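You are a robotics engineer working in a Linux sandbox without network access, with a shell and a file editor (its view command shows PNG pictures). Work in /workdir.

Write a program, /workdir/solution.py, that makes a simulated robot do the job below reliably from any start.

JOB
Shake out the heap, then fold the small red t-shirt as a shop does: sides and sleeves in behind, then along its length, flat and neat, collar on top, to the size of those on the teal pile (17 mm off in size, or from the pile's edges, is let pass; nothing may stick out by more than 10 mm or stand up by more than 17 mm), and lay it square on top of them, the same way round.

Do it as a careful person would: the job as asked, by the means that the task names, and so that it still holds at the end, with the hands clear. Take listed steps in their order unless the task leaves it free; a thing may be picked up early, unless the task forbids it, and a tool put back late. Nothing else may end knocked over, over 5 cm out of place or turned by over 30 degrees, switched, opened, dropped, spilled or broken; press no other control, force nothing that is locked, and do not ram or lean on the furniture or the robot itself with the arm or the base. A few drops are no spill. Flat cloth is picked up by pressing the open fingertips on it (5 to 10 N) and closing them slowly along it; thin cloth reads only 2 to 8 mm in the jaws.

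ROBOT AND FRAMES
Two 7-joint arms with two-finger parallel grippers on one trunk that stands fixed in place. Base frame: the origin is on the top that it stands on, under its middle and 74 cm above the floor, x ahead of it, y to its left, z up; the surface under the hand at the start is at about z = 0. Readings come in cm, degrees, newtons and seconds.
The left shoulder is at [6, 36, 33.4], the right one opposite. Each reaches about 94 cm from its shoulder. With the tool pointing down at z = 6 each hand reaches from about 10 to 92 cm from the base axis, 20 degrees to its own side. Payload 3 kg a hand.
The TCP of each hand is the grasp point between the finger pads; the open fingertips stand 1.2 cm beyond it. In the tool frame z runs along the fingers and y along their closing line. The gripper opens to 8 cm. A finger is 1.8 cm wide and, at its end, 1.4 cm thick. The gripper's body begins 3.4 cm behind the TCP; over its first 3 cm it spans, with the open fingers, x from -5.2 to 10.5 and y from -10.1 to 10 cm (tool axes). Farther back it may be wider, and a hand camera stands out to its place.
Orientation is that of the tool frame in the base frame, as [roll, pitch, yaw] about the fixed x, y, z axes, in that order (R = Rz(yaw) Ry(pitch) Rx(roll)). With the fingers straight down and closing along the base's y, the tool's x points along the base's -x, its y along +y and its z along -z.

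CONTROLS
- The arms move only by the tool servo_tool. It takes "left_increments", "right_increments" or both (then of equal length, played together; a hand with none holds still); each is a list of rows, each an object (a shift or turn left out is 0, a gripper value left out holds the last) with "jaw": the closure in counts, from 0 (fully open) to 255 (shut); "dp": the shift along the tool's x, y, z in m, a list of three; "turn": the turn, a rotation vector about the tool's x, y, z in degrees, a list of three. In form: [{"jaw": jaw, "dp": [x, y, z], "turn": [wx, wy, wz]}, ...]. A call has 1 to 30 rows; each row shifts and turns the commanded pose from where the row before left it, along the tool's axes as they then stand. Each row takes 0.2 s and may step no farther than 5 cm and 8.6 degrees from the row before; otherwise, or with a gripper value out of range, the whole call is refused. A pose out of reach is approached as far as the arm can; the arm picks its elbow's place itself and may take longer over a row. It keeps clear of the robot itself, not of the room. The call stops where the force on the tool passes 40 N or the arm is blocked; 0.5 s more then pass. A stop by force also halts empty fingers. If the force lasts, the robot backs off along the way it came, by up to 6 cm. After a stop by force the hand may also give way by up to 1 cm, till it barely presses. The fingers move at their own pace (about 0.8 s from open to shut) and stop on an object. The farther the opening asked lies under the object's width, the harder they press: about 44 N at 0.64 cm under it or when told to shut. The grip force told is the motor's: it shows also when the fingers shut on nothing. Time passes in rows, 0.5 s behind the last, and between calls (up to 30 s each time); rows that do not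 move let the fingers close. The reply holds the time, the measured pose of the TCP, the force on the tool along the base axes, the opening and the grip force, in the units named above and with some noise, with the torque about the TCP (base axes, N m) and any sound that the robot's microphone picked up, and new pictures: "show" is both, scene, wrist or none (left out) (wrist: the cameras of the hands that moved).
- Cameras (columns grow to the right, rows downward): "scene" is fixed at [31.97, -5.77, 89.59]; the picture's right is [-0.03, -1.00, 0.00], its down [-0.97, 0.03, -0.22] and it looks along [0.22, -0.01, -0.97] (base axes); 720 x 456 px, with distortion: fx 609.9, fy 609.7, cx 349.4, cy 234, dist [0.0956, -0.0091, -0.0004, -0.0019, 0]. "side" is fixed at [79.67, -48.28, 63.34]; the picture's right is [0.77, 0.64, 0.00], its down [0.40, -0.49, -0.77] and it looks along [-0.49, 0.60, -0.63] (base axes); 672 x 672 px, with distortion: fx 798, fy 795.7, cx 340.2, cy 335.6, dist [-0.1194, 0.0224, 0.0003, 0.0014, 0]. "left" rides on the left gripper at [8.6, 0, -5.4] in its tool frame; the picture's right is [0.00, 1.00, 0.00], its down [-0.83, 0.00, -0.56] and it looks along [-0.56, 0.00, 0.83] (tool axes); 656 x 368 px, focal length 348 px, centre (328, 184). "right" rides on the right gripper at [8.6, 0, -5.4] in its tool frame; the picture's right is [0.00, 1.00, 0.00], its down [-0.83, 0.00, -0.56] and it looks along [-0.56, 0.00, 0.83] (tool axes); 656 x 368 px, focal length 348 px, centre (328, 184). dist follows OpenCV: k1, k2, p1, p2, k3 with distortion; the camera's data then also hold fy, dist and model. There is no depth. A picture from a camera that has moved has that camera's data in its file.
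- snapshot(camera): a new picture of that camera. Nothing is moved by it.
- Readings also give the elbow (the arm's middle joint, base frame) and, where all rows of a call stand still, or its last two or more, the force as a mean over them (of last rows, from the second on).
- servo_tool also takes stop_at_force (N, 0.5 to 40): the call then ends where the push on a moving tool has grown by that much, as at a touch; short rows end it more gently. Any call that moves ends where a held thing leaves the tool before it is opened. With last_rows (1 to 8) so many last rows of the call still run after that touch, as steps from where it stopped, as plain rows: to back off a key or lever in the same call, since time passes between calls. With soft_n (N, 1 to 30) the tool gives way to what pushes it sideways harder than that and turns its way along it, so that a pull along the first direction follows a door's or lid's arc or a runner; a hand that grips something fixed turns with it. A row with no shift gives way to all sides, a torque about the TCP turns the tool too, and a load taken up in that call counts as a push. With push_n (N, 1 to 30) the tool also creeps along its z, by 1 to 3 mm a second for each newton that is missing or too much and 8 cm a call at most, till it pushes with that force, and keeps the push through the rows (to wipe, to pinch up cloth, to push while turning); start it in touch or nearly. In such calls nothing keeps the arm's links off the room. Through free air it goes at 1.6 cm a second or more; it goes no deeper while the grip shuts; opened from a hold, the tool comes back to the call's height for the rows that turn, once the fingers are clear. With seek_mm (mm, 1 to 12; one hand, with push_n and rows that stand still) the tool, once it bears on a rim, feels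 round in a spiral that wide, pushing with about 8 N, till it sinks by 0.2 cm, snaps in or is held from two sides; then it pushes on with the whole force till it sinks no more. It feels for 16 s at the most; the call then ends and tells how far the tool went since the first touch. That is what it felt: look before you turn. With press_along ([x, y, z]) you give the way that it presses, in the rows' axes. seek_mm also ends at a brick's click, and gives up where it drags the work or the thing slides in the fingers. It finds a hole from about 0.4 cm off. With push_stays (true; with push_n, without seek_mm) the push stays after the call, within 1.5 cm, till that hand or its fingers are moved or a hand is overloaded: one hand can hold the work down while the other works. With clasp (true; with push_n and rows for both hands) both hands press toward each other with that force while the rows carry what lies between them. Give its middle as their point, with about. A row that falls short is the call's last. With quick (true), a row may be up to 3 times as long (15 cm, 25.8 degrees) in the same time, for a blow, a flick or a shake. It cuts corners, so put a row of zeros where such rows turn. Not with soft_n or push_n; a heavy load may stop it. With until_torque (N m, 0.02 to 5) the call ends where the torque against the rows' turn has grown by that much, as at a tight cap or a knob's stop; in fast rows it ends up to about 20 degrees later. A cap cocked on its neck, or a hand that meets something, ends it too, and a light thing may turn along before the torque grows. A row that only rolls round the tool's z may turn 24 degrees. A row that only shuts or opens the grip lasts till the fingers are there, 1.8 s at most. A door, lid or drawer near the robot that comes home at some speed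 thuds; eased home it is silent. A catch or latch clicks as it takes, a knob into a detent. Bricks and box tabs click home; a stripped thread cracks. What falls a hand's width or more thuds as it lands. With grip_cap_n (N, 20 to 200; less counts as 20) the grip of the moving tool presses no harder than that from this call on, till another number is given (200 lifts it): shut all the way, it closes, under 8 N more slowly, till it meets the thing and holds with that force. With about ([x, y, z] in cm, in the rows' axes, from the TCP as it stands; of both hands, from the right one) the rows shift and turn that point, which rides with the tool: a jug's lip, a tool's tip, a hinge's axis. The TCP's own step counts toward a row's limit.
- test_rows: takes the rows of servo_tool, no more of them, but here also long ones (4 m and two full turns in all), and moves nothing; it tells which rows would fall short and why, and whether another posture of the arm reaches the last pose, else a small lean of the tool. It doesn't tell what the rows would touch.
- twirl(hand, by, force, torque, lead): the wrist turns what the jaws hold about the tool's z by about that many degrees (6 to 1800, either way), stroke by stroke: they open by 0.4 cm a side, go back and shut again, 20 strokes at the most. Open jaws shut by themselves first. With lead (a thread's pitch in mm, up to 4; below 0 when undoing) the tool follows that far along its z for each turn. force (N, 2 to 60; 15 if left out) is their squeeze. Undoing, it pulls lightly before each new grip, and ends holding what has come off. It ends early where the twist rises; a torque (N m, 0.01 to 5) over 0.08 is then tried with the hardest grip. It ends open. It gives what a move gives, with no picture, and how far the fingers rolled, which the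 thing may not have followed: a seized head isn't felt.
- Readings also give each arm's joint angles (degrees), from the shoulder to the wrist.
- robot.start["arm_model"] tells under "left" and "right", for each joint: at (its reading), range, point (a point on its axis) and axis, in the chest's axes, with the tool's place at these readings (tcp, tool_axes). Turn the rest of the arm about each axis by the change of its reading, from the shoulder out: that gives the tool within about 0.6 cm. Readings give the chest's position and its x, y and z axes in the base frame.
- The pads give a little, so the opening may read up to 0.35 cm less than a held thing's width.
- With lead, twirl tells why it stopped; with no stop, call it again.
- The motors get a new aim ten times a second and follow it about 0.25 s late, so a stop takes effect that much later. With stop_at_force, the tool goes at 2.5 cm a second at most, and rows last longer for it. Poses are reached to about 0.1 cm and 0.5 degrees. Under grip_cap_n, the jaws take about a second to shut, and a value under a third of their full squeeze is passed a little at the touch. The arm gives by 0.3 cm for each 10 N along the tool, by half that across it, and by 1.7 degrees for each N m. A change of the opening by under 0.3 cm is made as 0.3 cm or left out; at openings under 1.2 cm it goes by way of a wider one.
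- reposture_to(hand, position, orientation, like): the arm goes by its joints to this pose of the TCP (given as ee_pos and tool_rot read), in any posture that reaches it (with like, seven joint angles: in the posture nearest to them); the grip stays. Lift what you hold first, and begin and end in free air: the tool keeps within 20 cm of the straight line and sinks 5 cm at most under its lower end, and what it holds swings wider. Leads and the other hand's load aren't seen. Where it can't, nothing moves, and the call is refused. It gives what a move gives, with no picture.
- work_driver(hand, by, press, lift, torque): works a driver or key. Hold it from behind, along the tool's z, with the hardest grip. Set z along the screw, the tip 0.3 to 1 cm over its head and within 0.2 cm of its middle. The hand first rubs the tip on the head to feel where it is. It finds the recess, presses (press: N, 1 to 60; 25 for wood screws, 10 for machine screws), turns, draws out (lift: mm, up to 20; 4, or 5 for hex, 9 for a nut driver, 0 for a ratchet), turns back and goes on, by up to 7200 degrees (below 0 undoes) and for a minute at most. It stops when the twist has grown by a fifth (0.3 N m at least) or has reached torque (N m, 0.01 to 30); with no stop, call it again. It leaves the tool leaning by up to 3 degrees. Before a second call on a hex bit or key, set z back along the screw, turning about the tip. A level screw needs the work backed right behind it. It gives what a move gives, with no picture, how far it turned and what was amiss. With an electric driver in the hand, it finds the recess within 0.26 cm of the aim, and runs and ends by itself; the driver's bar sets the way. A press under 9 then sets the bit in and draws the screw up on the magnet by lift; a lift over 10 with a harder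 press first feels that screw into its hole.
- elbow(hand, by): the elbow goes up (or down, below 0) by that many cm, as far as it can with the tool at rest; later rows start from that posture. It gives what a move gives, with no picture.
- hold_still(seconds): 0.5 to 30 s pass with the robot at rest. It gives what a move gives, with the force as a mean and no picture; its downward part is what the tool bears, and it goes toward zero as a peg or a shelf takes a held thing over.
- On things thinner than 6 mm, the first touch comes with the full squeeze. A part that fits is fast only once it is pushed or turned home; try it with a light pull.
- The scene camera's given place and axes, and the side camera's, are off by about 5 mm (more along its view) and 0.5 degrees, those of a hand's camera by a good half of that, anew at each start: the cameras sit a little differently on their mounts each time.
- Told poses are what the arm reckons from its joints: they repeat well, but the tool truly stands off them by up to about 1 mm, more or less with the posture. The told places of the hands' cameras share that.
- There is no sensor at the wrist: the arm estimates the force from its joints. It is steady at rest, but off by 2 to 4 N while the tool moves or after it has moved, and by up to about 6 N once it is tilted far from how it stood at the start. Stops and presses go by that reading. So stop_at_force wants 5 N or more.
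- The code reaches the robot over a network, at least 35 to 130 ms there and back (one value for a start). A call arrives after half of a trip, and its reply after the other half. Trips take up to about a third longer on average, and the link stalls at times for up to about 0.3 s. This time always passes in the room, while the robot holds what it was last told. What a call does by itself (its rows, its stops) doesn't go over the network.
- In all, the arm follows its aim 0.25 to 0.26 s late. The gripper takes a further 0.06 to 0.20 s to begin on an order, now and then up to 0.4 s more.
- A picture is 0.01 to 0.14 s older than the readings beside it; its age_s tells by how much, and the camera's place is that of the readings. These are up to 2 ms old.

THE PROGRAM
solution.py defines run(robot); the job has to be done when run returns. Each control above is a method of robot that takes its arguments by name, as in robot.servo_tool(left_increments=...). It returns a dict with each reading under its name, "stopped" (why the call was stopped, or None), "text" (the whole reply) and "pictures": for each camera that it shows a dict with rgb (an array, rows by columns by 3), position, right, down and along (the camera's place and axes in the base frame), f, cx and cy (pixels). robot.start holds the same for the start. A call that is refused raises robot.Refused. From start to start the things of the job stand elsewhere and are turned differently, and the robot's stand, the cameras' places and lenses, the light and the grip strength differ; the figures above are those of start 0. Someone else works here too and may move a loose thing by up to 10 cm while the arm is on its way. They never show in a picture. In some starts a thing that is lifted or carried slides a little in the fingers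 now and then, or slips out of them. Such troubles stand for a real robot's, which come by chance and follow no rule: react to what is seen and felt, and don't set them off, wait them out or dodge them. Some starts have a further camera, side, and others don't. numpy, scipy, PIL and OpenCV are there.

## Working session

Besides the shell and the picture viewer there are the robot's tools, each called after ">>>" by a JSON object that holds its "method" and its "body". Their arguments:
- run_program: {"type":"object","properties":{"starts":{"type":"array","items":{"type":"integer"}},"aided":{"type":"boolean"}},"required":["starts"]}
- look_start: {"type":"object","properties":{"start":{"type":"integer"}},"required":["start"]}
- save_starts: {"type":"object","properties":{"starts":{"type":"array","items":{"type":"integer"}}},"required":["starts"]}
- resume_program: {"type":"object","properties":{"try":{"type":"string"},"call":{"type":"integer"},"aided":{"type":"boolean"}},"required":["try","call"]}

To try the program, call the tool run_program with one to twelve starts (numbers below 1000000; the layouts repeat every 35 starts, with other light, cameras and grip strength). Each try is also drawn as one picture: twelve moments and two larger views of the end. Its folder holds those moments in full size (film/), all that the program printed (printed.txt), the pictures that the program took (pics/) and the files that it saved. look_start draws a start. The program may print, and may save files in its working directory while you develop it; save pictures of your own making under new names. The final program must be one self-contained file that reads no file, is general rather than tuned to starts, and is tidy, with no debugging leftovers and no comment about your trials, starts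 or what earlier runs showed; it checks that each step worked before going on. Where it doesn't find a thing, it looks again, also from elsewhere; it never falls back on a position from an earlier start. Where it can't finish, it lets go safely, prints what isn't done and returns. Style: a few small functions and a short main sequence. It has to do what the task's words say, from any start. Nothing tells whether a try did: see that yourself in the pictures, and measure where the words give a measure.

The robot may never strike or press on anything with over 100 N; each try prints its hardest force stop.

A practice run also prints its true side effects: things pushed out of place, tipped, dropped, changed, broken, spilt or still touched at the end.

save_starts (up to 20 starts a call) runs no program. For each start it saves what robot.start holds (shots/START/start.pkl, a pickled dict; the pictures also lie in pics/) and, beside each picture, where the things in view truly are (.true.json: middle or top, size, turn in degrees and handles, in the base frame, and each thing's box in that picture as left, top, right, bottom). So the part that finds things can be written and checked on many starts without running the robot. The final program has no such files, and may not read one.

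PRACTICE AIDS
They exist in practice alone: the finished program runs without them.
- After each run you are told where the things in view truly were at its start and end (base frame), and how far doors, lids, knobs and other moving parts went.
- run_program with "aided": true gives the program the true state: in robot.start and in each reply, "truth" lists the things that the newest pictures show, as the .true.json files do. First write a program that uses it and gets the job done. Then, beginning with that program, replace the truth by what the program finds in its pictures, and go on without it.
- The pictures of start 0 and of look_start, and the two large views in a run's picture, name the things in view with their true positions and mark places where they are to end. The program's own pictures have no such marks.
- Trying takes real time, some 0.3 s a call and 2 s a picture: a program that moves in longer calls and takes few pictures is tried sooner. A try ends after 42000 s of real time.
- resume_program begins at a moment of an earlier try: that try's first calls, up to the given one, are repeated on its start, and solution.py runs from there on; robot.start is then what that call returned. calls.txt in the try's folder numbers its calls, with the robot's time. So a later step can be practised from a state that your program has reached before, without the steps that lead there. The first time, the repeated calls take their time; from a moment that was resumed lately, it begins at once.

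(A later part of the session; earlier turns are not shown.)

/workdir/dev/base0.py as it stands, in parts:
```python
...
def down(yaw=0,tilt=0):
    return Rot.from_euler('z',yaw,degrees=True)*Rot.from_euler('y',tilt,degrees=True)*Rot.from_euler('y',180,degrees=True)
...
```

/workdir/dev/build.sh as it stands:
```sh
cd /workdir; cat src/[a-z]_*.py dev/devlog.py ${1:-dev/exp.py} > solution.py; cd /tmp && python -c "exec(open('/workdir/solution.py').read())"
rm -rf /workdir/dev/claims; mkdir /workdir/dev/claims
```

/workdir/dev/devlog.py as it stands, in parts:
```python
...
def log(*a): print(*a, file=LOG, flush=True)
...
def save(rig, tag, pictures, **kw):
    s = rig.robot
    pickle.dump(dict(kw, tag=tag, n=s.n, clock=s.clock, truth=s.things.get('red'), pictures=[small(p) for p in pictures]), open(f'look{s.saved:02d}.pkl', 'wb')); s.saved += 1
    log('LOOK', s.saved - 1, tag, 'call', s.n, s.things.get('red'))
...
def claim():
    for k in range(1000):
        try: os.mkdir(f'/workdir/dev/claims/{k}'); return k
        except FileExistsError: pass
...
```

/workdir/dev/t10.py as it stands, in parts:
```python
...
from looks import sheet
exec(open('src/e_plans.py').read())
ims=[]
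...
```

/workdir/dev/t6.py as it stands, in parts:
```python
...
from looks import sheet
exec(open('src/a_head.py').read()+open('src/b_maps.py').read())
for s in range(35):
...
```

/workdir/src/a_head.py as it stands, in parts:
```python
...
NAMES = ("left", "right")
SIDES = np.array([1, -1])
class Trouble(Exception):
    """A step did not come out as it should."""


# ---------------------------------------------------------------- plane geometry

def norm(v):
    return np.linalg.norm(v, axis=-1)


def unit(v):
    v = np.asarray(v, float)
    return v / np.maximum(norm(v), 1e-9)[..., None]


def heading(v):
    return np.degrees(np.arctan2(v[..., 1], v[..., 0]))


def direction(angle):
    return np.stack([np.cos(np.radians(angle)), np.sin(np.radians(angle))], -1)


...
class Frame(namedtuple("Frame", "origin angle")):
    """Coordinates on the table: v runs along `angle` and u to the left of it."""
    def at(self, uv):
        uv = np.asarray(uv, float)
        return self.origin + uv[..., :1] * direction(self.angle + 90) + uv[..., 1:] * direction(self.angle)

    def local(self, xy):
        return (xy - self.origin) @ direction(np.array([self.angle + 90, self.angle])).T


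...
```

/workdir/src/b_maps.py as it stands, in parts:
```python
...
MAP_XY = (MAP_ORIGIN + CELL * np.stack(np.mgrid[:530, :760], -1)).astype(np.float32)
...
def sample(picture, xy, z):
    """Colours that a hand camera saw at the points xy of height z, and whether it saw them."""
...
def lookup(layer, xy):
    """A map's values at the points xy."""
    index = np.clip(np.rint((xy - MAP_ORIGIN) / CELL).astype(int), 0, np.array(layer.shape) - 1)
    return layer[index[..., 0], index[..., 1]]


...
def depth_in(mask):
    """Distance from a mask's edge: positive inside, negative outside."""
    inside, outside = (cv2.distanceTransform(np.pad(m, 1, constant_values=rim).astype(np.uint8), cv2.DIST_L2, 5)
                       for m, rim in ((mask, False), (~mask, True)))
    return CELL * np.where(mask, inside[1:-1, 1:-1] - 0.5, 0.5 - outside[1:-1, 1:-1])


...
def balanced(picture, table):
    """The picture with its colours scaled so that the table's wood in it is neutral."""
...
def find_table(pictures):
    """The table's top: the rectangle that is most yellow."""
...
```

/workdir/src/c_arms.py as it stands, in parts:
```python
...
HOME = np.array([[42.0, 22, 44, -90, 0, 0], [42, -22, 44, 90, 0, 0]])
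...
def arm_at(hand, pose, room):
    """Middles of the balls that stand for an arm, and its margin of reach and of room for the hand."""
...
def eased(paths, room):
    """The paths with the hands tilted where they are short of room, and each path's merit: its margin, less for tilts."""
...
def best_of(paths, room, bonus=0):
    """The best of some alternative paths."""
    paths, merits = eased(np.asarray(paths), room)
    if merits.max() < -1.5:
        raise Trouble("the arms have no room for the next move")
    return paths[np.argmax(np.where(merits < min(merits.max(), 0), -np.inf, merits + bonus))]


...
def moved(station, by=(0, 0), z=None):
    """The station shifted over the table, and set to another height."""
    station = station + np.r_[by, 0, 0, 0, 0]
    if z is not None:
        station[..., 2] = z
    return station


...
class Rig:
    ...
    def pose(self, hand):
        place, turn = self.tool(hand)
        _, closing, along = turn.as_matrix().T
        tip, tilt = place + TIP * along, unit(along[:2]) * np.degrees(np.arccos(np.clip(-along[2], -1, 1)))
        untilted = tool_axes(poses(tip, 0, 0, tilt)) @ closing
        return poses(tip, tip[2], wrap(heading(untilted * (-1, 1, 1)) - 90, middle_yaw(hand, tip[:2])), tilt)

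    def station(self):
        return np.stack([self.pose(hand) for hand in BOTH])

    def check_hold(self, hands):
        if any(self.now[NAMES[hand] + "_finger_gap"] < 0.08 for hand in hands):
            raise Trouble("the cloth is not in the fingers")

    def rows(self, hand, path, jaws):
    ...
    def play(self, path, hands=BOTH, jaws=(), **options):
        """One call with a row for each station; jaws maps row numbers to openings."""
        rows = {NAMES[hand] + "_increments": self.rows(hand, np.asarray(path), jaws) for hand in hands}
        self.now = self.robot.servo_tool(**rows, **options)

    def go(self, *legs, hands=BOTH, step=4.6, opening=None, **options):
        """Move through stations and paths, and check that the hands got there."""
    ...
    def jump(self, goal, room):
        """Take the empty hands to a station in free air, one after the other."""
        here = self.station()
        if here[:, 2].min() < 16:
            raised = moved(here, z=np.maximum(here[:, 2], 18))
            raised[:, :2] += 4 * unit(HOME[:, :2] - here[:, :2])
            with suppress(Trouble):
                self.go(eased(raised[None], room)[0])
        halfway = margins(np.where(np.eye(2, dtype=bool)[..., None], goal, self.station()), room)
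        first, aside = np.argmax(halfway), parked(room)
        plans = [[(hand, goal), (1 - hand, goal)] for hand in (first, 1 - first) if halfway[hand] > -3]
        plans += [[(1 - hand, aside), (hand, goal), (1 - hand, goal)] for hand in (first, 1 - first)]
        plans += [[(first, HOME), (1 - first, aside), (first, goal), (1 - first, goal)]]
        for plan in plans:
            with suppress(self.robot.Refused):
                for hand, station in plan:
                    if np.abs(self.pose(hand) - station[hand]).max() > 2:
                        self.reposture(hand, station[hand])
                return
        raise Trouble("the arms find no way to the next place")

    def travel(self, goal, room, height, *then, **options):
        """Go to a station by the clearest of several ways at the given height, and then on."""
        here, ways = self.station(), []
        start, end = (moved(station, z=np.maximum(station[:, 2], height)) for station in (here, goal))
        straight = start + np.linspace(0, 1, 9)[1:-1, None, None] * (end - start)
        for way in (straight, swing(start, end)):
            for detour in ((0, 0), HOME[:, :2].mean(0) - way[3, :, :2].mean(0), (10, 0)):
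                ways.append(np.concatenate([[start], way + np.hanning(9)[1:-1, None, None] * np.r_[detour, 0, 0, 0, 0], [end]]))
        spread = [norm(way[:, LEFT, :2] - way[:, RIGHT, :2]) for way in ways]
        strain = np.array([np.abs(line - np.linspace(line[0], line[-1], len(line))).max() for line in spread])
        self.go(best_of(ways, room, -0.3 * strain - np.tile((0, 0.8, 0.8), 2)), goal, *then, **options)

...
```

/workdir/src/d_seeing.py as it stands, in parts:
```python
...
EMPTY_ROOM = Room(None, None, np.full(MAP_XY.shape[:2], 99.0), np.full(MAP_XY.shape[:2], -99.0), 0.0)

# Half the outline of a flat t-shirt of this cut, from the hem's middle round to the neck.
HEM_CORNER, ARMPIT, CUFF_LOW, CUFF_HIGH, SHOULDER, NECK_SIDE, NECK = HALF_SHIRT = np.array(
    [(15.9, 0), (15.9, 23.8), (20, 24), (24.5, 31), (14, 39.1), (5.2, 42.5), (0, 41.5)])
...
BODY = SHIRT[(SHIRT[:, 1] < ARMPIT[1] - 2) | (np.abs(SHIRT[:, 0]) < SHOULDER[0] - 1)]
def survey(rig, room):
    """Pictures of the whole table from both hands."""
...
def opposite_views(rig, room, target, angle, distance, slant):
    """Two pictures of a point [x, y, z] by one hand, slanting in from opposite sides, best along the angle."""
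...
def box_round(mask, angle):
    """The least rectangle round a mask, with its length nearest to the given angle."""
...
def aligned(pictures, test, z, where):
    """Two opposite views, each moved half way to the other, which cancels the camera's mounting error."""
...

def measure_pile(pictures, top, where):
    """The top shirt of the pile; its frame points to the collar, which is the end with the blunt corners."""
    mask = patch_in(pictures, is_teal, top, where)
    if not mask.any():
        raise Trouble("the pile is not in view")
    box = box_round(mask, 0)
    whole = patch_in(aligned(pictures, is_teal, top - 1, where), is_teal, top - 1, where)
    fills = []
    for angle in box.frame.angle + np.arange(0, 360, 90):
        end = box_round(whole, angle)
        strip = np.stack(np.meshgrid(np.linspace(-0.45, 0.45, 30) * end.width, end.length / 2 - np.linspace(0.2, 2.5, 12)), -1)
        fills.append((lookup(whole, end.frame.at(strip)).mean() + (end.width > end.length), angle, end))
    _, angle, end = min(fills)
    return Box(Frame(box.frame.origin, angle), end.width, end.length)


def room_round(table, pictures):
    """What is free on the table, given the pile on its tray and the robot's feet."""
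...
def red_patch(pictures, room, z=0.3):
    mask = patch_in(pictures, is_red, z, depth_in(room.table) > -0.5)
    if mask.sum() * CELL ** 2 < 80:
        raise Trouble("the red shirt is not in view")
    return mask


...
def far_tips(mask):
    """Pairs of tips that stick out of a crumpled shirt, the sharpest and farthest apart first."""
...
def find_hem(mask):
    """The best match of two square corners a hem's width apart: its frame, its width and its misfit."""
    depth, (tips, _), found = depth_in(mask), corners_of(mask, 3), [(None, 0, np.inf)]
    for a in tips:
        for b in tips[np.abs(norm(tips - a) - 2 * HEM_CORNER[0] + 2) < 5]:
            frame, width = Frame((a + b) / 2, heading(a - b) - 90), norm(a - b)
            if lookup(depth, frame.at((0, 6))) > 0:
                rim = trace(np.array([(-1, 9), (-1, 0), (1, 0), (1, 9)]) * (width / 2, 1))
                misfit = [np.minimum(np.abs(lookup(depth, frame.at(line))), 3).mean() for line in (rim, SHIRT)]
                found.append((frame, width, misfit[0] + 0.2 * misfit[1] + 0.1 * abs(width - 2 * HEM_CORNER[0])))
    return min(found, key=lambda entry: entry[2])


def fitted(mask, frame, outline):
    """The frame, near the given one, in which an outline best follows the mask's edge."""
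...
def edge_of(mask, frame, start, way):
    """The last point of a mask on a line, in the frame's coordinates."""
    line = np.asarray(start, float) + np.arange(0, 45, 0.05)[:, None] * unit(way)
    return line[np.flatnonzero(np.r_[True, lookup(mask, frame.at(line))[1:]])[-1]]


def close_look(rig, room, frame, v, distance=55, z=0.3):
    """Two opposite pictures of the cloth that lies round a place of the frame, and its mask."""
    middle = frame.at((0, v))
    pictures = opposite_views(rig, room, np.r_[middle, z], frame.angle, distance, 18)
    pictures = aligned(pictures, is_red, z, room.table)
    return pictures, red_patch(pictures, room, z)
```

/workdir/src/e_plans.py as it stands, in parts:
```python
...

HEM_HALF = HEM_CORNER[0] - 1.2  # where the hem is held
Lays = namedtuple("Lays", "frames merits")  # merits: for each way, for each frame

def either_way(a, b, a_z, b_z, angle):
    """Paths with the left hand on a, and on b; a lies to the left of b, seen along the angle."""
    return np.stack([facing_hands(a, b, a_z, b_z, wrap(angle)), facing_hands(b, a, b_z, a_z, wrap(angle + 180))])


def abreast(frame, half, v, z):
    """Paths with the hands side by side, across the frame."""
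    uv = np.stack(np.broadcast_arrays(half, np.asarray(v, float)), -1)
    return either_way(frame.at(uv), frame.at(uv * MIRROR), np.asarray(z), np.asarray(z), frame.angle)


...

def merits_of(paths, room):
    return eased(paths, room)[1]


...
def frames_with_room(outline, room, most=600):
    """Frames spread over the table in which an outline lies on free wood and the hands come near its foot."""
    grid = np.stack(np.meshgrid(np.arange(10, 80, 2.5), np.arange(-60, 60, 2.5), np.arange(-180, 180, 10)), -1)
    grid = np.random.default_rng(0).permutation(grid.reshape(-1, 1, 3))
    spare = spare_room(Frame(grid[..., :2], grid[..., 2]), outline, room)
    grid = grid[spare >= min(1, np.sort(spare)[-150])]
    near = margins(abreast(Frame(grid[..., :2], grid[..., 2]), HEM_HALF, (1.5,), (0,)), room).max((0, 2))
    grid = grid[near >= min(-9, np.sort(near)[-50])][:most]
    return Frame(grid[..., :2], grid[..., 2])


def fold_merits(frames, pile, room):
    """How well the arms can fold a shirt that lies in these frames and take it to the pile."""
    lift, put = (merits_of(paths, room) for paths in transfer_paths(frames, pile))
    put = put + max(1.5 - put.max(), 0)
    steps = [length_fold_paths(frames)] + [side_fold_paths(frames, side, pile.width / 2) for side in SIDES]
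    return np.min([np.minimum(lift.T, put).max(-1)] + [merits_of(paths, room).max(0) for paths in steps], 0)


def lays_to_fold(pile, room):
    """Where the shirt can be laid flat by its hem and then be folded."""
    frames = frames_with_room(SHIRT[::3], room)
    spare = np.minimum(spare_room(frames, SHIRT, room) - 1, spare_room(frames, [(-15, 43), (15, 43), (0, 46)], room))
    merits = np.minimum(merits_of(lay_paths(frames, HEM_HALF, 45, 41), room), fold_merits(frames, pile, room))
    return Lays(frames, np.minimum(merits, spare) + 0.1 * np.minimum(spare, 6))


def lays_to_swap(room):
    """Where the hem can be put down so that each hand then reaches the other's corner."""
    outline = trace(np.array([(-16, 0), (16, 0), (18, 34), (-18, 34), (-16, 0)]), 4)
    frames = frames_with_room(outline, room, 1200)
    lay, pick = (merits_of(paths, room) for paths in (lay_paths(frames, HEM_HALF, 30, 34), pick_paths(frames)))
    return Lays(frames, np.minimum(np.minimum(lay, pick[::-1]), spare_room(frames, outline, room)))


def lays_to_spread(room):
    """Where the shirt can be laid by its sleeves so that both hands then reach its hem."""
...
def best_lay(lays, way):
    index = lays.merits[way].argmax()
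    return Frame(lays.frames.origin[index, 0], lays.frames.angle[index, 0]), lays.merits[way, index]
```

View /workdir/viz/a.jpg

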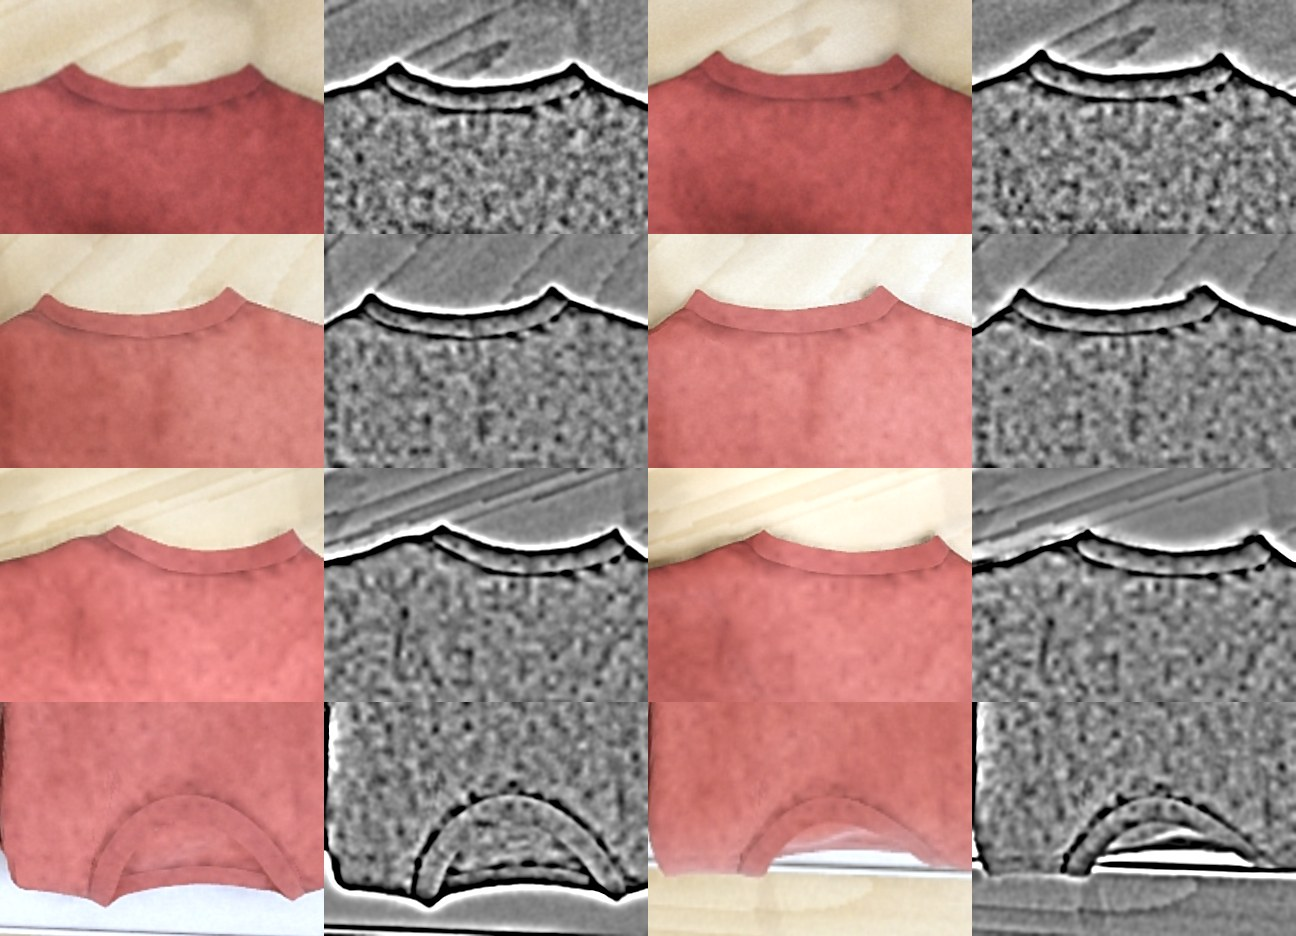

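```bash
cd /workdir; python - <<'E'
p='src/a_head.py'; s=open(p).read()
s=s.replace('''    """A step did not come out as it should."""
''','''    """A step did not come out as it should."""


class Missed(Trouble):
    """The fingers closed on nothing."""


def require(condition, complaint):
    if not condition:
        raise Trouble(complaint)
''')
open(p,'w').write(s)
p='src/c_arms.py'; s=open(p).read()
s=s.replace('''        here = self.station()
        if here[:, 2].min() < 16:
            raised = moved(here, z=np.maximum(here[:, 2], 18))
            raised[:, :2] += 4 * unit(HOME[:, :2] - here[:, :2])
            with suppress(Trouble):
                self.go(eased(raised[None], room)[0])
''','''        here = self.station()
        if here[:, 2].min() < 15:
            raised = moved(here, 4 * unit(HOME[:, :2].mean(0) - here[:, :2].mean(0)), np.maximum(here[:, 2], 18))
            with suppress(Trouble):
                self.go(eased(raised[None], room)[0])
''')
s=s.replace('''    def check_hold(self, hands):
        if any(self.now[NAMES[hand] + "_finger_gap"] < 0.08 for hand in hands):
            raise Trouble("the cloth is not in the fingers")
''','''    def holds(self):
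        return all(self.now[name + "_finger_gap"] > 0.08 for name in NAMES)

    def check_hold(self):
        require(self.holds(), "the cloth slipped out of the fingers")
''')
open(p,'w').write(s)
p='src/d_seeing.py'; s=open(p).read()
s=s[:s.index("def close_look")]+'''def misfit_of(mask, frame, outline):
    """How far nine tenths of an outline lie from the mask's edge at the most."""
    return np.percentile(np.abs(lookup(depth_in(mask), frame.at(outline))), 90)


def centred(mask, frame, places):
    """The frame along the middle of a folded shirt, and the shirt's widths at the places v."""
    edges = np.array([[edge_of(mask, frame, (0, v), (side, 0))[0] for side in SIDES] for v in places])
    slope, offset = np.polyfit(places, edges.mean(1), 1)
    return Frame(frame.at((offset, 0)), frame.angle + np.degrees(slope)), edges @ SIDES


def ends_of(mask, frame):
    """Where a mask begins and ends along the frame."""
    return np.percentile(frame.local(MAP_XY[mask])[:, 1], (0.05, 99.95))


def detail(picture, xy, z, fine, coarse):
    """The picture's fine pattern of light and dark on a grid of points."""
    brightness = np.log(sample(picture, xy, z)[0].sum(-1))
    return cv2.GaussianBlur(brightness, (0, 0), fine) - cv2.GaussianBlur(brightness, (0, 0), coarse)


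def neckline_contrast(pictures, collar):
    """How clearly the deep arc of the front's neckline shows below the collar's tips."""
    step, scores = 0.06, []
    xy = collar.at(np.stack(np.meshgrid(np.arange(-7, 7, step), np.arange(-11, -2, step)), -1))
    u = np.arange(-4, 4, step)
    for picture in pictures:
        pattern = detail(picture, xy, 0.4, 1.5, 6)
        pattern = np.clip(pattern / pattern[:int(7 / step)].std(), -3, 3)
        scores.append(max(-pattern[((apex + 11 + bend * u ** 2) / step).astype(int), ((u + shift + 7) / step).astype(int)].mean()
                          for apex in np.arange(-7.6, -5, 0.1) for bend in (0.08, 0.1, 0.12, 0.14)
                          for shift in np.arange(-1.5, 1.6, 0.25)))
    return np.mean(scores)


def relief(pictures, xy, heights):
    """For each point, the height at which two pictures match best; not a number where they match at none."""
    matches = []
    for z in heights:
        first, second = (detail(picture, xy, z, 0.8, 4) for picture in pictures)
        both, *each = (cv2.GaussianBlur(product, (0, 0), 5) for product in (first * second, first ** 2, second ** 2))
        matches.append(both / np.sqrt(each[0] * each[1] + 1e-12))
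    return np.where(np.max(matches, 0) > 0.6, heights[np.argmax(matches, 0)], np.nan)


def close_look(rig, room, frame, middle, distance):
    """Two opposite pictures of the cloth that lies round [v, z] of the frame, and its mask."""
    v, z = middle
    pictures = opposite_views(rig, room, np.r_[frame.at((0, v)), z], frame.angle, distance, 18)
    pictures = aligned(pictures, is_red, z, room.table)
    return pictures, red_patch(pictures, room, z)


def look_at_pile(rig, room):
    middle, angle = MAP_XY[room.pile_depth > 0].mean(0), box_round(room.pile_depth > 0, 0).frame.angle
    return measure_pile(opposite_views(rig, room, np.r_[middle, PILE_TOP], angle + 45, 46, 25), norm(MAP_XY - middle) < 26)
'''
s=s.replace("def measure_pile(pictures, top, where):","def measure_pile(pictures, where):")
s=s.replace("is_teal, top, where)","is_teal, PILE_TOP, where)").replace("is_teal, top - 1, where), is_teal, top - 1, where)","is_teal, PILE_TOP - 1, where), is_teal, PILE_TOP - 1, where)")
s=s.replace("\n# Half the outline","PILE_TOP = 4.2  # a tray and two folded shirts\n\n# Half the outline")
s=s.replace("np.abs(norm(tips - a) - 2 * HEM_CORNER[0] + 2) < 5]","np.abs(norm(tips - a) - 2 * HEM_CORNER[0] + 4) < 5.5]")
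s=s.replace("0.1 * abs(width - 2 * HEM_CORNER[0])))","0.1 * abs(width - 2 * HEM_CORNER[0] + 2)))")
open(p,'w').write(s)

p='src/e_plans.py'; s=open(p).read()
a=s.index("def abreast"); b=s.index("def merits_of")
s=s[:a]+'''def paired(frame, a, b, turn=0):
    """Paths through two lines of [u, v, z]; a lies to the left of b, seen along the frame after the turn."""
    return either_way(frame.at(a[:, :2]), frame.at(b[:, :2]), a[:, 2], b[:, 2], frame.angle + turn)


def abreast(frame, half, v, z):
    """Paths with the hands side by side, across the frame."""
    line = np.stack(np.broadcast_arrays(half, np.asarray(v, float), z), -1)
    return paired(frame, line, line * (-1, 1, 1))


def pick_paths(frame, half=HEM_HALF, v=2.2):
    return abreast(frame, half, (v, v + 4, v + 10), (0, 18, 40))


def lay_paths(frame, half, length, height):
    """Slanting down and backward, so that the cloth trails out along the frame."""
    return abreast(frame, half, 2.2 + length * np.array([1, 0.66, 0.33, 0.07, 0]),
                   LAY_DROP + (height - LAY_DROP) * np.array([1, 0.66, 0.33, 0.04, 0]))


def arcs(grips, creases, way, arch, thickness, count):
    """For each grip, the line of [u, v, z] that carries it over its crease, and one point for the way out."""
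    turn = np.linspace(0, np.pi, count)[:, None]
    reach = ((creases - grips) @ way)[:, None, None]
    lines = np.concatenate([grips[:, None] + way * reach * (1 - np.cos(turn)), thickness + arch * reach * np.sin(turn)], -1)
    return np.concatenate([lines, lines[:, -1:] + np.r_[4 * np.asarray(way), 5]], 1)


def side_fold_paths(frame, side, grips, width, thickness, count=9):
    """The first grip is at the sleeve, the second at the hem, where the crease runs farther in."""
    creases = side * np.array([[width / 2 + TAPER[0], 0], [width / 2 - TAPER[1], 0]])
    return paired(frame, *arcs(grips, creases, np.array([-side, 0]), 0.75, thickness, count), -90)


def stroke_paths(frame, side, z):
    """One hand strokes a folded sleeve from its crease to its tip while the other waits over the hem."""
    sleeve = np.array([(7.5 * side, 32, 8), (7.5 * side, 32, z), (-7 * side, 31, z), (-7 * side, 31, 10)])
    return paired(frame, sleeve, np.array([(2 * side, 4, 10), (2 * side, 4, 10), (0, 4, 10), (0, 4, 10)]), -90)


def length_fold_paths(frame, grips, crease, count=9):
    return paired(frame, *arcs(grips, np.array([0, crease]), np.array([0, 1]), 0.6, 2.2, count))


def transfer_paths(fold, bite, length, pile):
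    """Up from the packet's fold, and down on the pile the other way, which turns the packet over."""
    hang, target = length - bite, Frame(pile.frame.origin, pile.frame.angle + 180)
    return (abreast(fold, GRIP_HALF, bite + hang * np.array([0, 0.1, 0.5, 0.6]), (1, 5, 0.7 * hang, hang + 9)),
            abreast(target, GRIP_HALF, length / 2 - bite + PUT_ON - np.array([hang + 3, hang + 3, hang / 2 + 3, 3, 0]),
                    PILE_TOP + np.array([hang + 6, hang + 2, hang / 2 + 2, PUT_DROP + 0.6, PUT_DROP])))


'''+s[b:]
s=s.replace('''HEM_HALF = HEM_CORNER[0] - 1.2  # where the hem is held
''','''HEM_INSET = 1.6  # how far from its corners the hem is held
HEM_HALF = HEM_CORNER[0] - HEM_INSET
GRIP_HALF = 6.3  # how far from its middle the folded shirt is held
LAY_DROP, PUT_DROP, PUT_ON, TAPER = 2.5, 3.2, 0, (0, 1)
''')
a=s.index("    lift, put = (merits_of"); b=s.index("def lays_to_fold")
s=s[:a]+'''    crease = NECK_SIDE[1] - pile.length
    lift, put = transfer_paths(Frame(frames.at((0, crease)), frames.angle), 3, pile.length, pile)
    lift, put = merits_of(lift[..., ::3, :, :], room), merits_of(put, room)
    steps = [length_fold_paths(frames, np.array([(GRIP_HALF, 2.4), (-GRIP_HALF, 2.4)]), crease, 2)]
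    for side in SIDES:
        steps.append(np.concatenate([side_fold_paths(frames, side, np.array([(18, 29), (13.7, 1.5)]) * (side, 1), pile.width, 1, 2),
                                     stroke_paths(frames, side, 1.5)[..., 2:3, :, :]], -3))
    transfer = np.minimum(lift.T, put + max(1.5 - put.max(), 0)).max(-1)
    return np.min([transfer] + [merits_of(paths, room).max(0) for paths in steps], 0)


'''+s[b:]
s=s.replace("abreast(Frame(grid[..., :2], grid[..., 2]), HEM_HALF, (1.5,), (0,))","abreast(Frame(grid[..., :2], grid[..., 2]), HEM_HALF, (2.2,), 0)")
open(p,'w').write(s)
E
cat > src/f_hands.py <<'E'


# ---------------------------------------------------------------- handling cloth

def pinch(rig, room, station, opening, toward, top=0.0, clear=1.0):
    """Press the open fingertips on the cloth and close them along it, so that they meet at the station.

    While they close, the hands shift by half the opening times `toward`: one finger then stands still.
    """
    start = moved(station, -opening / 2 * toward, top + clear)
    above, apart = moved(start, z=start[:, 2] + 15), start[:, :2] - start[::-1, :2]
    above[:, :2] += np.clip(30 - norm(apart), 0, 4)[:, None] * unit(apart)
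    rig.jump(eased(above[None], room)[0][0], room)
    rig.go(moved(start, z=start[:, 2] + 3), start, opening=opening)
    waits = int(2 + 2.5 * clear)
    shut = np.r_[np.zeros(waits), np.linspace(0, 1, 7)[1:], 1, 1]
    here = rig.station()
    rig.play([moved(here, k * opening / 2 * toward) for k in shut], BOTH,
             {row: opening * (1 - shut[row]) for row in range(waits, waits + 6)}, push_n=7)
    if rig.now["stopped"] or not rig.holds():
        raise Missed("the fingers did not get hold of the cloth")


def let_go(rig, way, sweep, opening=2.4):
    """Open the fingers the way that the cloth is to fall, sweep on to lay its edge over, and rise."""
    here = rig.station()
    steps = [(k * opening / 2, 0) for k in (0.33, 0.67, 1)]
    steps += [(opening / 2 + k * sweep, z) for k, z in ((0.3, 0), (0.65, 0), (1, 0.2), (1.3, 1.5), (1.3, 5), (1.3, 8))]
    rig.play([moved(here, shift * way, here[:, 2] + z) for shift, z in steps], BOTH,
             {row: opening * (row + 1) / 3 for row in range(3)})


def shake_and_lay(rig, room, frame, way, widest, length, height):
    """Pull the hanging shirt taut between the hands, shake it, and lay it down along the frame."""
    half = min(norm(np.diff(rig.station()[:, :2], axis=0))[0] / 2, widest - 1)
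    spots = [abreast(frame, np.array([half, widest, widest, widest]), v + np.array([0, 0, -5, 5]), 47)[way]
             for v in length * np.array([0.9, 0.65, 0.4])]
    slack, taut = best_of(spots, room, (0.4, 0.2, 0))[:2]
    rig.travel(slack, room, 47)
    rig.raise_elbows()
    rig.go(taut, step=0.5, stop_at_force=5)
    rig.check_hold()
    here = rig.station()
    flick = np.r_[5 * direction(frame.angle), 2, 0, 0, 0]
    half = norm(np.diff(here[:, :2], axis=0))[0] / 2 - (0.5 if rig.now["stopped"] else 0.1)
    here[:, :2] = here[:, :2].mean(0) + half * unit(here[:, :2] - here[:, :2].mean(0))
    rig.play([here + k * flick for k in (0, 1, -1, 1, -1, 0, 0, 0)], quick=True)
    rig.check_hold()
    rig.go(eased(lay_paths(frame, half, length, height)[way], room)[0], step=3.5)
    rig.check_hold()
    let_go(rig, -direction(frame.angle), 0, LAY_OPEN)


LAY_OPEN = 4


def spread_by_tips(rig, room, mask, lays):
    """Take the shirt by two far tips, which lets its hem fall free."""
    paths, bonus = [], []
    for (a, b), worth in zip(*far_tips(mask)):
        paths += list(pick_paths(Frame((a + b) / 2, heading(a - b) - 90), norm(a - b) / 2 - 1.6, 0))
        bonus += [2 * worth] * 2
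    path = best_of(paths, room, np.array(bonus))
    pinch(rig, room, path[0], 3.5, np.array([0.1, 0]), clear=3)
    rig.go(path[1:])
    way = lays.merits.max(1).argmax()
    shake_and_lay(rig, room, best_lay(lays, way)[0], way, 24, 42, 32)


def lay_by_hem(rig, room, path, hem, frame, way, length, height):
    pinch(rig, room, path[0], 3.2, direction(hem.angle))
    rig.go(path[1:])
    shake_and_lay(rig, room, frame, way, HEM_HALF + 0.5, length, height)


def fold_over(rig, room, path, way, opening):
    """Pinch the cloth at the start of a path, carry it over and lay it down."""
    pinch(rig, room, path[0], opening, way)
    rig.go(path[1:-1], step=1.6)
    rig.check_hold()
    let_go(rig, way, 2)
E
cat > src/g_steps.py <<'E'


# ---------------------------------------------------------------- the steps of the job

Plans = namedtuple("Plans", "spread swap fold")


def next_hem_lay(picks, face_down, plans):
    """The way to pick the hem, and the lays and the way to put it down; changing the way turns the shirt over."""
    def merit(pick, lays, way):
        return min(picks[pick], lays.merits[way].max())

    direct = [(pick, plans.fold, way) for pick in BOTH for way in BOTH if face_down in (None, pick == way)]
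    best = max(direct, key=lambda option: merit(*option))
    swap = max([(pick, plans.swap, way) for pick in BOTH for way in BOTH], key=lambda option: merit(*option))
    return best if merit(*best) > min(merit(*swap), plans.fold.merits.max(), 1.5) - 0.5 else swap


def lies_face_down(rig, room, frame, mask):
    collar = Frame(frame.at((0, ends_of(mask, frame)[1])), frame.angle)
    pictures = opposite_views(rig, room, np.r_[collar.at((0, -5)), 0], frame.angle, 32, 15)
    contrast = neckline_contrast(pictures, collar)
    note("neck", pictures, frame=tuple(collar), value=contrast)
    return facing_hook(frame, contrast < 1.2)


def shake_out(rig, room, plans):
    """Shake the shirt and lay it until it lies flat and face down where it can be folded; returns its frame."""
    face_down = None
    for _ in range(9):
        pictures = [balanced(picture, room.table) for picture in survey(rig, room)]
        mask = red_patch(pictures, room)
        hem, width, misfit = find_hem(mask)
        note("survey", pictures, mask=mask, value=(misfit, width))
        if misfit > 2:
            spread_by_tips(rig, room, mask, plans.spread)
            face_down = None
            continue
        paths, picks = eased(pick_paths(hem, width / 2 - HEM_INSET), room)
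        pick, lays, way = next_hem_lay(picks, face_down, plans)
        frame = best_lay(lays, way)[0]
        note("hem", None, value=(picks, pick, lays is plans.fold, way, frame))
        lay_by_hem(rig, room, paths[pick], hem, frame, way, *((45, 41) if lays is plans.fold else (30, 34)))
        if face_down is not None:
            face_down = face_down == (pick == way)
        if lays is plans.fold:
            pictures, mask = close_look(rig, room, frame, (21, 0.3), 60)
            frame = fitted(mask, frame, BODY)
            note("flat", pictures, mask=mask, frame=tuple(frame), value=misfit_of(mask, frame, BODY))
            if misfit_of(mask, frame, BODY) < 1.3:
                face_down = lies_face_down(rig, room, frame, mask)
                if face_down:
                    return frame, mask
    raise Trouble("the shirt does not come to lie flat")


def fold_side(rig, room, frame, mask, side, width, bite):
    """Fold one side and its sleeve in over the back, and stroke the sleeve flat."""
    uv = frame.local(MAP_XY[mask])
    cuff = uv[np.argmax(uv @ (side, 0.15))]
    hem = edge_of(mask, frame, (side * 12, 10), (0, -1))[1]
    corner = edge_of(mask, frame, (0, hem + 2.5), (side, 0))
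    grips = np.array([cuff - (side * (bite + 0.4), 0), corner - (side * bite, 1.1)])
    below = 0.5 * (side < 0)  # the second sleeve comes to lie on the first
    paths = [np.concatenate(pair) for pair in zip(side_fold_paths(frame, side, grips, width, 1.2 + below),
                                                  stroke_paths(frame, side, 1.3 + below))]
    path = best_of(paths, room)
    fold_over(rig, room, path[:-4], direction(frame.angle - 90 * side), bite + 1)
    rig.go(path[-4], opening=0)
    rig.go(path[-3:], step=1.3)


def fold_sides(rig, room, frame, mask, pile):
    for side in SIDES:
        fold_side(rig, room, frame, mask, side, pile.width, 2.2)
        pictures, mask = close_look(rig, room, frame, (21, 0.5), 60)
        edges = np.array([edge_of(mask, frame, (0, v), (side, 0))[0] for v in (4, 12, 20, 28, 36)])
        note("side", pictures, mask=mask, frame=tuple(frame), value=edges)
        require(np.abs(side * edges - pile.width / 2).max() < 2.5, "a side is not folded in straight")
    return mask


def fold_length(rig, room, frame, mask, pile, bite=2.4):
    """Fold the hem up to the collar; returns the frame of the fold and the packet's length."""
    frame, widths = centred(mask, frame, np.arange(4, 38, 3))
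    grips = np.array([edge_of(mask, frame, (side * GRIP_HALF, 10), (0, -1)) + (0, bite) for side in SIDES])
    crease = ends_of(mask, frame)[1] - pile.length
    path = best_of(length_fold_paths(frame, grips, crease - CREASE), room)
    fold_over(rig, room, path, direction(frame.angle), bite + 1.2)
    pictures, mask = close_look(rig, room, frame, (crease + pile.length / 2, 1.2), 42)
    frame, widths = centred(mask, frame, crease + np.linspace(0.15, 0.75, 7) * pile.length)
    start, end = ends_of(mask, frame)
    note("length", pictures, mask=mask, frame=tuple(frame), value=(widths, start - crease, end - start))
    require(max(abs(widths.max() - pile.width), abs(end - start - pile.length)) < 2.5, "the packet has the wrong size")
    return Frame(frame.at((0, start)), frame.angle), end - start


CREASE = 0.5


def stack(rig, room, fold, length, pile, bite=3.0):
    """Take the packet by its fold and lay it on the pile, collar up."""
    (lift, lifting), (put, putting) = (eased(paths, room) for paths in transfer_paths(fold, bite, length, pile))
    way = np.minimum(lifting, putting).argmax()
    pinch(rig, room, lift[way, 0], bite + 1.5, direction(fold.angle), 1, 1.5)
    rig.go(lift[way, 1:], step=2.5)
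    rig.travel(put[way, 0], room, length + 6, step=3)
    rig.check_hold()
    rig.go(put[way, 1:], step=1.6)
    rig.check_hold()
    let_go(rig, -direction(pile.frame.angle), 0, 3)


def check_stack(rig, room, pile):
    pictures, mask = close_look(rig, room, pile.frame, (0, PILE_TOP + 1.2), 42)
    ends = np.percentile(pile.frame.local(MAP_XY[mask]), (0.05, 99.95), axis=0)
    note("pile", pictures, mask=mask, frame=tuple(pile.frame), value=(ends - np.outer((-0.5, 0.5), pile[1:])).ravel())


def do_job(rig):
    pictures = survey(rig, EMPTY_ROOM)
    table = find_table(pictures)
    room = room_round(table, [balanced(picture, table) for picture in pictures])
    pile = look_at_pile(rig, room)
    plans = Plans(lays_to_spread(room), lays_to_swap(room), lays_to_fold(pile, room))
    plans = plan_hook(room, pile, plans)
    frame, mask = shake_out(rig, room, plans)
    mask = fold_sides(rig, room, frame, mask, pile)
    fold, length = fold_length(rig, room, frame, mask, pile)
    pile = look_at_pile(rig, room)
    stack(rig, room, fold, length, pile)
    check_stack(rig, room, pile)
    return room, pile
E
python - <<'E'
p='/workdir/src/c_arms.py'; s=open(p).read()
s=s.replace('''    def travel(self''','''    def raise_elbows(self):
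        for hand in BOTH:
            if norm(arm_at(hand, self.pose(hand), EMPTY_ROOM)[0][2] - self.now[NAMES[hand] + "_elbow"]) > 9:
                with suppress(self.robot.Refused):
                    self.now = self.robot.elbow(hand=NAMES[hand], by=20)

    def travel(self''')
open(p,'w').write(s)
E
cat > dev/exp.py <<'E'
RIG = None
def note(tag, pictures, value=None, **kw):
    if pictures: save(RIG, tag, pictures, value=value, **kw)
    log('NOTE', tag, RIG.robot.n, value)
def truth_down(frame):
    c = frame.local(np.array(RIG.robot.things['red']['own_corners'])[:, :2]); return bool(c[0, 0] < c[1, 0])
def facing_hook(frame, said):
    log('FACING', said, truth_down(frame)); return truth_down(frame)
def plan_hook(room, pile, plans):
    pickle.dump(dict(room=tuple(room), pile=(tuple(pile.frame), pile.width, pile.length)), open('room.pkl', 'wb'))
    log('PILE', pile); log('PLAN', *[(best_lay(l, w)[0].origin, float(best_lay(l, w)[0].angle), round(float(best_lay(l, w)[1]), 1)) for l in plans for w in (0, 1)]); return plans
def experiment(rig):
    global RIG, LAY_DROP, PUT_DROP, TAPER, LAY_OPEN
    RIG = rig; k = claim()
    LAY_DROP = (0.8, 2.5, 4)[k % 3]; TAPER = ((0, 0.6), (0.1, 1.2), (0.1, 1.8))[k // 3 % 3]; PUT_DROP = (3.0, 3.8)[k % 2]
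    log('PARAMS', LAY_DROP, TAPER, PUT_DROP); print(LAY_DROP, TAPER, PUT_DROP, end='; ')
    room, pile = do_job(rig)
    save(rig, 'slant', opposite_views(rig, room, np.r_[pile.frame.origin, PILE_TOP], pile.frame.angle + 90, 34, 55), frame=tuple(pile.frame))
    print('done', rig.robot.n)
E
sh dev/build.sh; cat dev/t9.py dev/t8.py
```

```text
exec(open('dev/t8.py').read())
import resource
for s in map(int,sys.argv[1:]):
    room,pile=room_of(s); t=time.time()
    L=lays_to_fold(pile,room),lays_to_swap(room),lays_to_spread(room)
    out=[]
    for l in L:
        out.append(' / '.join('%3.0f %3.0f %4.0f: %4.1f'%(*best_lay(l,w)[0].origin,best_lay(l,w)[0].angle,best_lay(l,w)[1]) for w in (0,1)))
    put=merits_of(transfer_paths(pile.frame,pile)[1],room)
    print('%2d'%s,'%2.0fs'%(time.time()-t),' | '.join(out),put,parked(room)[:,:2].round(0).ravel(),resource.getrusage(0).ru_maxrss//1000,flush=True)
import pickle, cv2, numpy as np, sys, time,os,glob
sys.path.insert(0,'dev')
np.set_printoptions(precision=1,suppress=True,linewidth=200)
exec(''.join(open(f).read() for f in sorted(glob.glob('src/[a-z]_*.py'))))
def room_of(s):
    d=pickle.load(open(f'data/s{s}.pkl','rb')); T=np.load(f'data/table{s}.npy')
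    V=[balanced(v,T) for v in d['views'][:6]]
    if d['truth']:
        top=max([x for x in d['truth'] if 'teal' in x['name']],key=lambda x:x['centre'][2]); P=Frame(np.array(top['centre'][:2]),top['yaw']+90)
    else: P=box_round(patch_in(V,is_teal,3.7,T),-100).frame
    return room_round(T,V),Box(P,18.3,22.0)
```

```bash
cd /workdir; sed -i 's/^CREASE = 0.5/CREASE = 1.3/' src/g_steps.py; sed -i 's/put=merits_of(transfer_paths(pile.frame,pile)\[1\],room)/put=merits_of(transfer_paths(pile.frame,3,22,pile)[1],room)/; s/,parked(room).*flush/,flush/' dev/t9.py; (python dev/t9.py $(seq 0 17) > /tmp/a.txt &  python dev/t9.py $(seq 18 34) > /tmp/b.txt; wait); cat /tmp/a.txt /tmp/b.txt
```

```text
 0 22s  22   0  -40:  2.1 /  48   8 -100:  1.4 |  40   5 -110:  2.0 /  42   2 -100:  2.4 |  25   0  -30:  2.6 /  62 -10  160:  2.7 [  1.2 -16.3]
 1 23s  20   0  -30:  2.1 /  45  10  -90:  2.1 |  45  10  -90:  2.3 /  38   5  -80:  2.8 |  30 -22   20:  3.9 /  68  -8 -170:  4.1 [  1.5 -16.3]
 2 26s  18   0  -30:  2.1 /  45  12 -100:  1.3 |  40   5  -90:  2.2 /  38   5  -80:  2.8 |  20   5  -20:  2.3 /  52 -18  150:  2.3 [  1.6 -16.7]
 3 23s  32  25  -80:  1.8 /  40 -18  100:  1.4 |  32 -10   70:  2.5 /  35  -8   90:  2.6 |  20  -5   20:  2.3 /  58   5 -170:  2.5 [  0.5 -24.4]
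 4 17s  55 -35   90:  0.8 /  60   2 -120:  1.9 |  38   0  -60:  1.7 /  52  -8 -100:  1.8 |  45 -38   60:  4.3 /  68 -10 -150:  3.9 [-5.8  0.7]
 5 19s  22   0  -40:  2.1 /  42   5 -100: -1.3 |  35 -10  -70:  1.6 /  40   2 -120:  2.1 |  22   0  -40:  2.2 /  48   2 -130:  2.4 [  3.8 -18.4]
 6 20s  22   0  -40:  2.2 /  48   5 -100:  0.7 |  35 -10  -70:  1.6 /  42  -2  -90:  2.5 |  22 -30   30:  2.3 /  58 -20  150:  2.3 [  3.8 -17.7]
 7 22s  18   0  -30:  2.2 /  40  15  -90:  1.6 |  42  10  -90:  2.8 /  38   5  -80:  2.8 |  20   5  -20:  2.5 /  60  -8  160:  2.5 [  2.1 -16.6]
 8 25s  18   0  -30:  2.0 /  48  12 -110:  0.1 |  40   5  -90:  2.2 /  40   5 -100:  2.9 |  20   5  -20:  2.3 /  58 -12  160:  2.2 [  1.7 -16.8]
 9 24s  18   0  -30:  1.8 /  40  15 -100:  0.7 |  40   5  -90:  2.2 /  40   5 -100:  2.9 |  18   2  -30:  2.2 /  58  -8  160:  2.4 [  1.4 -16.7]
10 16s  50 -35   90:  1.8 /  60   0 -140:  2.1 |  30   2  -70:  1.9 /  45  -2  -90:  2.3 |  28 -32   20:  4.6 /  70 -28 -180:  4.5 [-18.5  -6.9]
11 25s  20   2  -30:  2.3 /  45  12 -100:  1.4 |  40   5  -90:  2.2 /  38   8 -100:  2.5 |  20   5  -20:  2.4 /  52 -18  150:  2.4 [  2.2 -16.9]
12 25s  22   8  -40:  2.1 /  38  15  -80:  1.8 |  32  10  -70:  2.4 /  38   5  -80:  2.8 |  25 -20   20:  2.9 /  65 -10 -170:  3.5 [ -1.  -21.4]
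13  4s  20  38  -10: -10.3 /  12  18 -120: -9.2 |  32  15   60: -1.4 /  10 -15  100: -1.5 |  10  50 -100: -9.2 /  10  -2  170: -2.6 [  1.7 -10.3]
14 26s  18   0  -30:  2.0 /  45  10 -100:  0.3 |  40   5 -110:  2.0 /  42   2 -100:  2.4 |  25 -25   50:  2.6 /  58 -18  150:  2.5 [  1.6 -16.6]
15 27s  18   0  -30:  1.9 /  42  15 -100:  1.5 |  32  10  -70:  2.4 /  38   5  -80:  2.8 |  25 -22   60:  2.2 /  60  -2 -180:  2.5 [  2.1 -18.4]
16 18s  30 -22   20:  1.4 /  40   0  -80: -2.3 |  35 -10  -70:  1.6 /  58  -8  -90:  1.7 |  28 -35   20:  4.6 /  70 -28 -180:  4.5 [ 0.7 -3.9]
17 20s  22   8  -40:  2.1 /  45  10  -90:  1.2 |  40   5  -90:  2.2 /  38   5  -80:  2.8 |  35 -22   70:  3.3 /  58  -5 -150:  2.9 [  1.4 -18.2]
18 17s  30 -22   20:  1.3 /  58  -5 -110:  0.1 |  40  -2  -80:  1.7 /  58  -8  -90:  1.7 |  28 -32   20:  4.6 /  62 -18 -160:  4.3 [ 1.1 -0.6]
19  6s  32 -52   70: -5.7 /  72  -2  170: -4.3 |  52 -18   80: -1.3 /  45 -20 -100:  0.1 |  22 -35  -10:  2.7 /  62 -38  170:  2.2 [ 3.8 -4.3]
20 18s  15   0  -30:  0.4 /  42  15 -110: -0.1 |  42   5 -120:  2.1 /  40   5 -100:  2.9 |  22 -25   60:  1.9 /  55 -10  160:  2.1 [  1.4 -10.3]
21 20s  18   0  -30:  2.0 /  48  10 -110:  0.0 |  40   5  -90:  2.2 /  40   5 -100:  2.9 |  20  -2  -10:  2.4 /  52 -10  160:  2.2 [  2.2 -10.7]
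22 21s  18   0  -30:  2.2 /  45  12 -100:  1.3 |  40   5  -90:  2.2 /  40   5 -100:  2.9 |  20  -2  -10:  2.4 /  52 -18  150:  2.4 [  2.1 -16.6]
23 26s  18   0  -30:  2.1 /  45  12 -100:  1.4 |  48  12 -100:  2.3 /  38   5  -80:  2.8 |  20  -2  -10:  2.5 /  65  -2  170:  2.8 [  1.2 -19.5]
24 20s  22   0  -40:  2.4 /  48   5 -100:  0.8 |  48   0  -90:  1.8 /  45  -2  -90:  2.3 |  25   0  -30:  2.6 /  58 -20  150:  2.4 [ 2.7 -9.7]
25 18s  18   0  -30:  1.4 /  40 -22   90:  0.7 |  32 -15   80:  2.4 /  35   8  -90:  2.6 |  30 -22   70:  2.3 /  58  -5  170:  2.4 [  1.7 -20.5]
26 19s  22   0  -40:  2.4 /  48   5 -100:  0.8 |  48   0  -90:  2.0 /  45  -2  -90:  2.3 |  22 -25   20:  2.9 /  58 -20  150:  2.4 [ 1.8 -8.5]
27 25s  32  25  -80:  2.0 /  40 -18  100:  1.6 |  38  15  -70:  2.4 /  38   5  -80:  2.8 |  42 -25  100:  2.5 /  45 -22  110:  2.6 [ -2.9 -26.6]
28 23s  20   0  -30:  2.4 /  48  12  -90:  2.2 |  32 -15   80:  2.4 /  38   5  -80:  2.8 |  30 -25   20:  4.0 /  68  -8 -170:  4.1 [  1.8 -16.9]
29 24s  25 -22   50:  2.1 /  38  15  -80:  1.9 |  42 -10   90:  2.8 /  38   5  -80:  2.8 |  42  18 -100:  2.7 /  62   0 -160:  3.0 [ -1.  -22.5]
30 17s  20  -2  -40:  1.2 /  48  -2 -100: -1.4 |  40  -8  -90:  1.4 /  48  -8 -100:  1.9 |  20 -35   10:  2.2 /  65 -32  170:  2.9 [ 3.8 -8.7]
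31 25s  18   0  -30:  2.2 /  42  18 -100:  1.6 |  42 -10   90:  2.8 /  38   5  -80:  2.8 |  42  18 -100:  2.6 /  60  -2 -180:  2.7 [  1.7 -24.3]
32 27s  18   0  -30:  2.1 /  45  12 -100:  1.6 |  48  12 -100:  2.3 /  38   5  -80:  2.8 |  25 -25   50:  2.8 /  60  -2 -180:  2.6 [  1.5 -17.6]Traceback (most recent call last):
  File "/workdir/dev/t9.py", line 4, in <module>
    room,pile=room_of(s); t=time.time()
              ~~~~~~~^^^
  File "<string>", line 6, in room_of
FileNotFoundError: [Errno 2] No such file or directory: 'data/s33.pkl'
```

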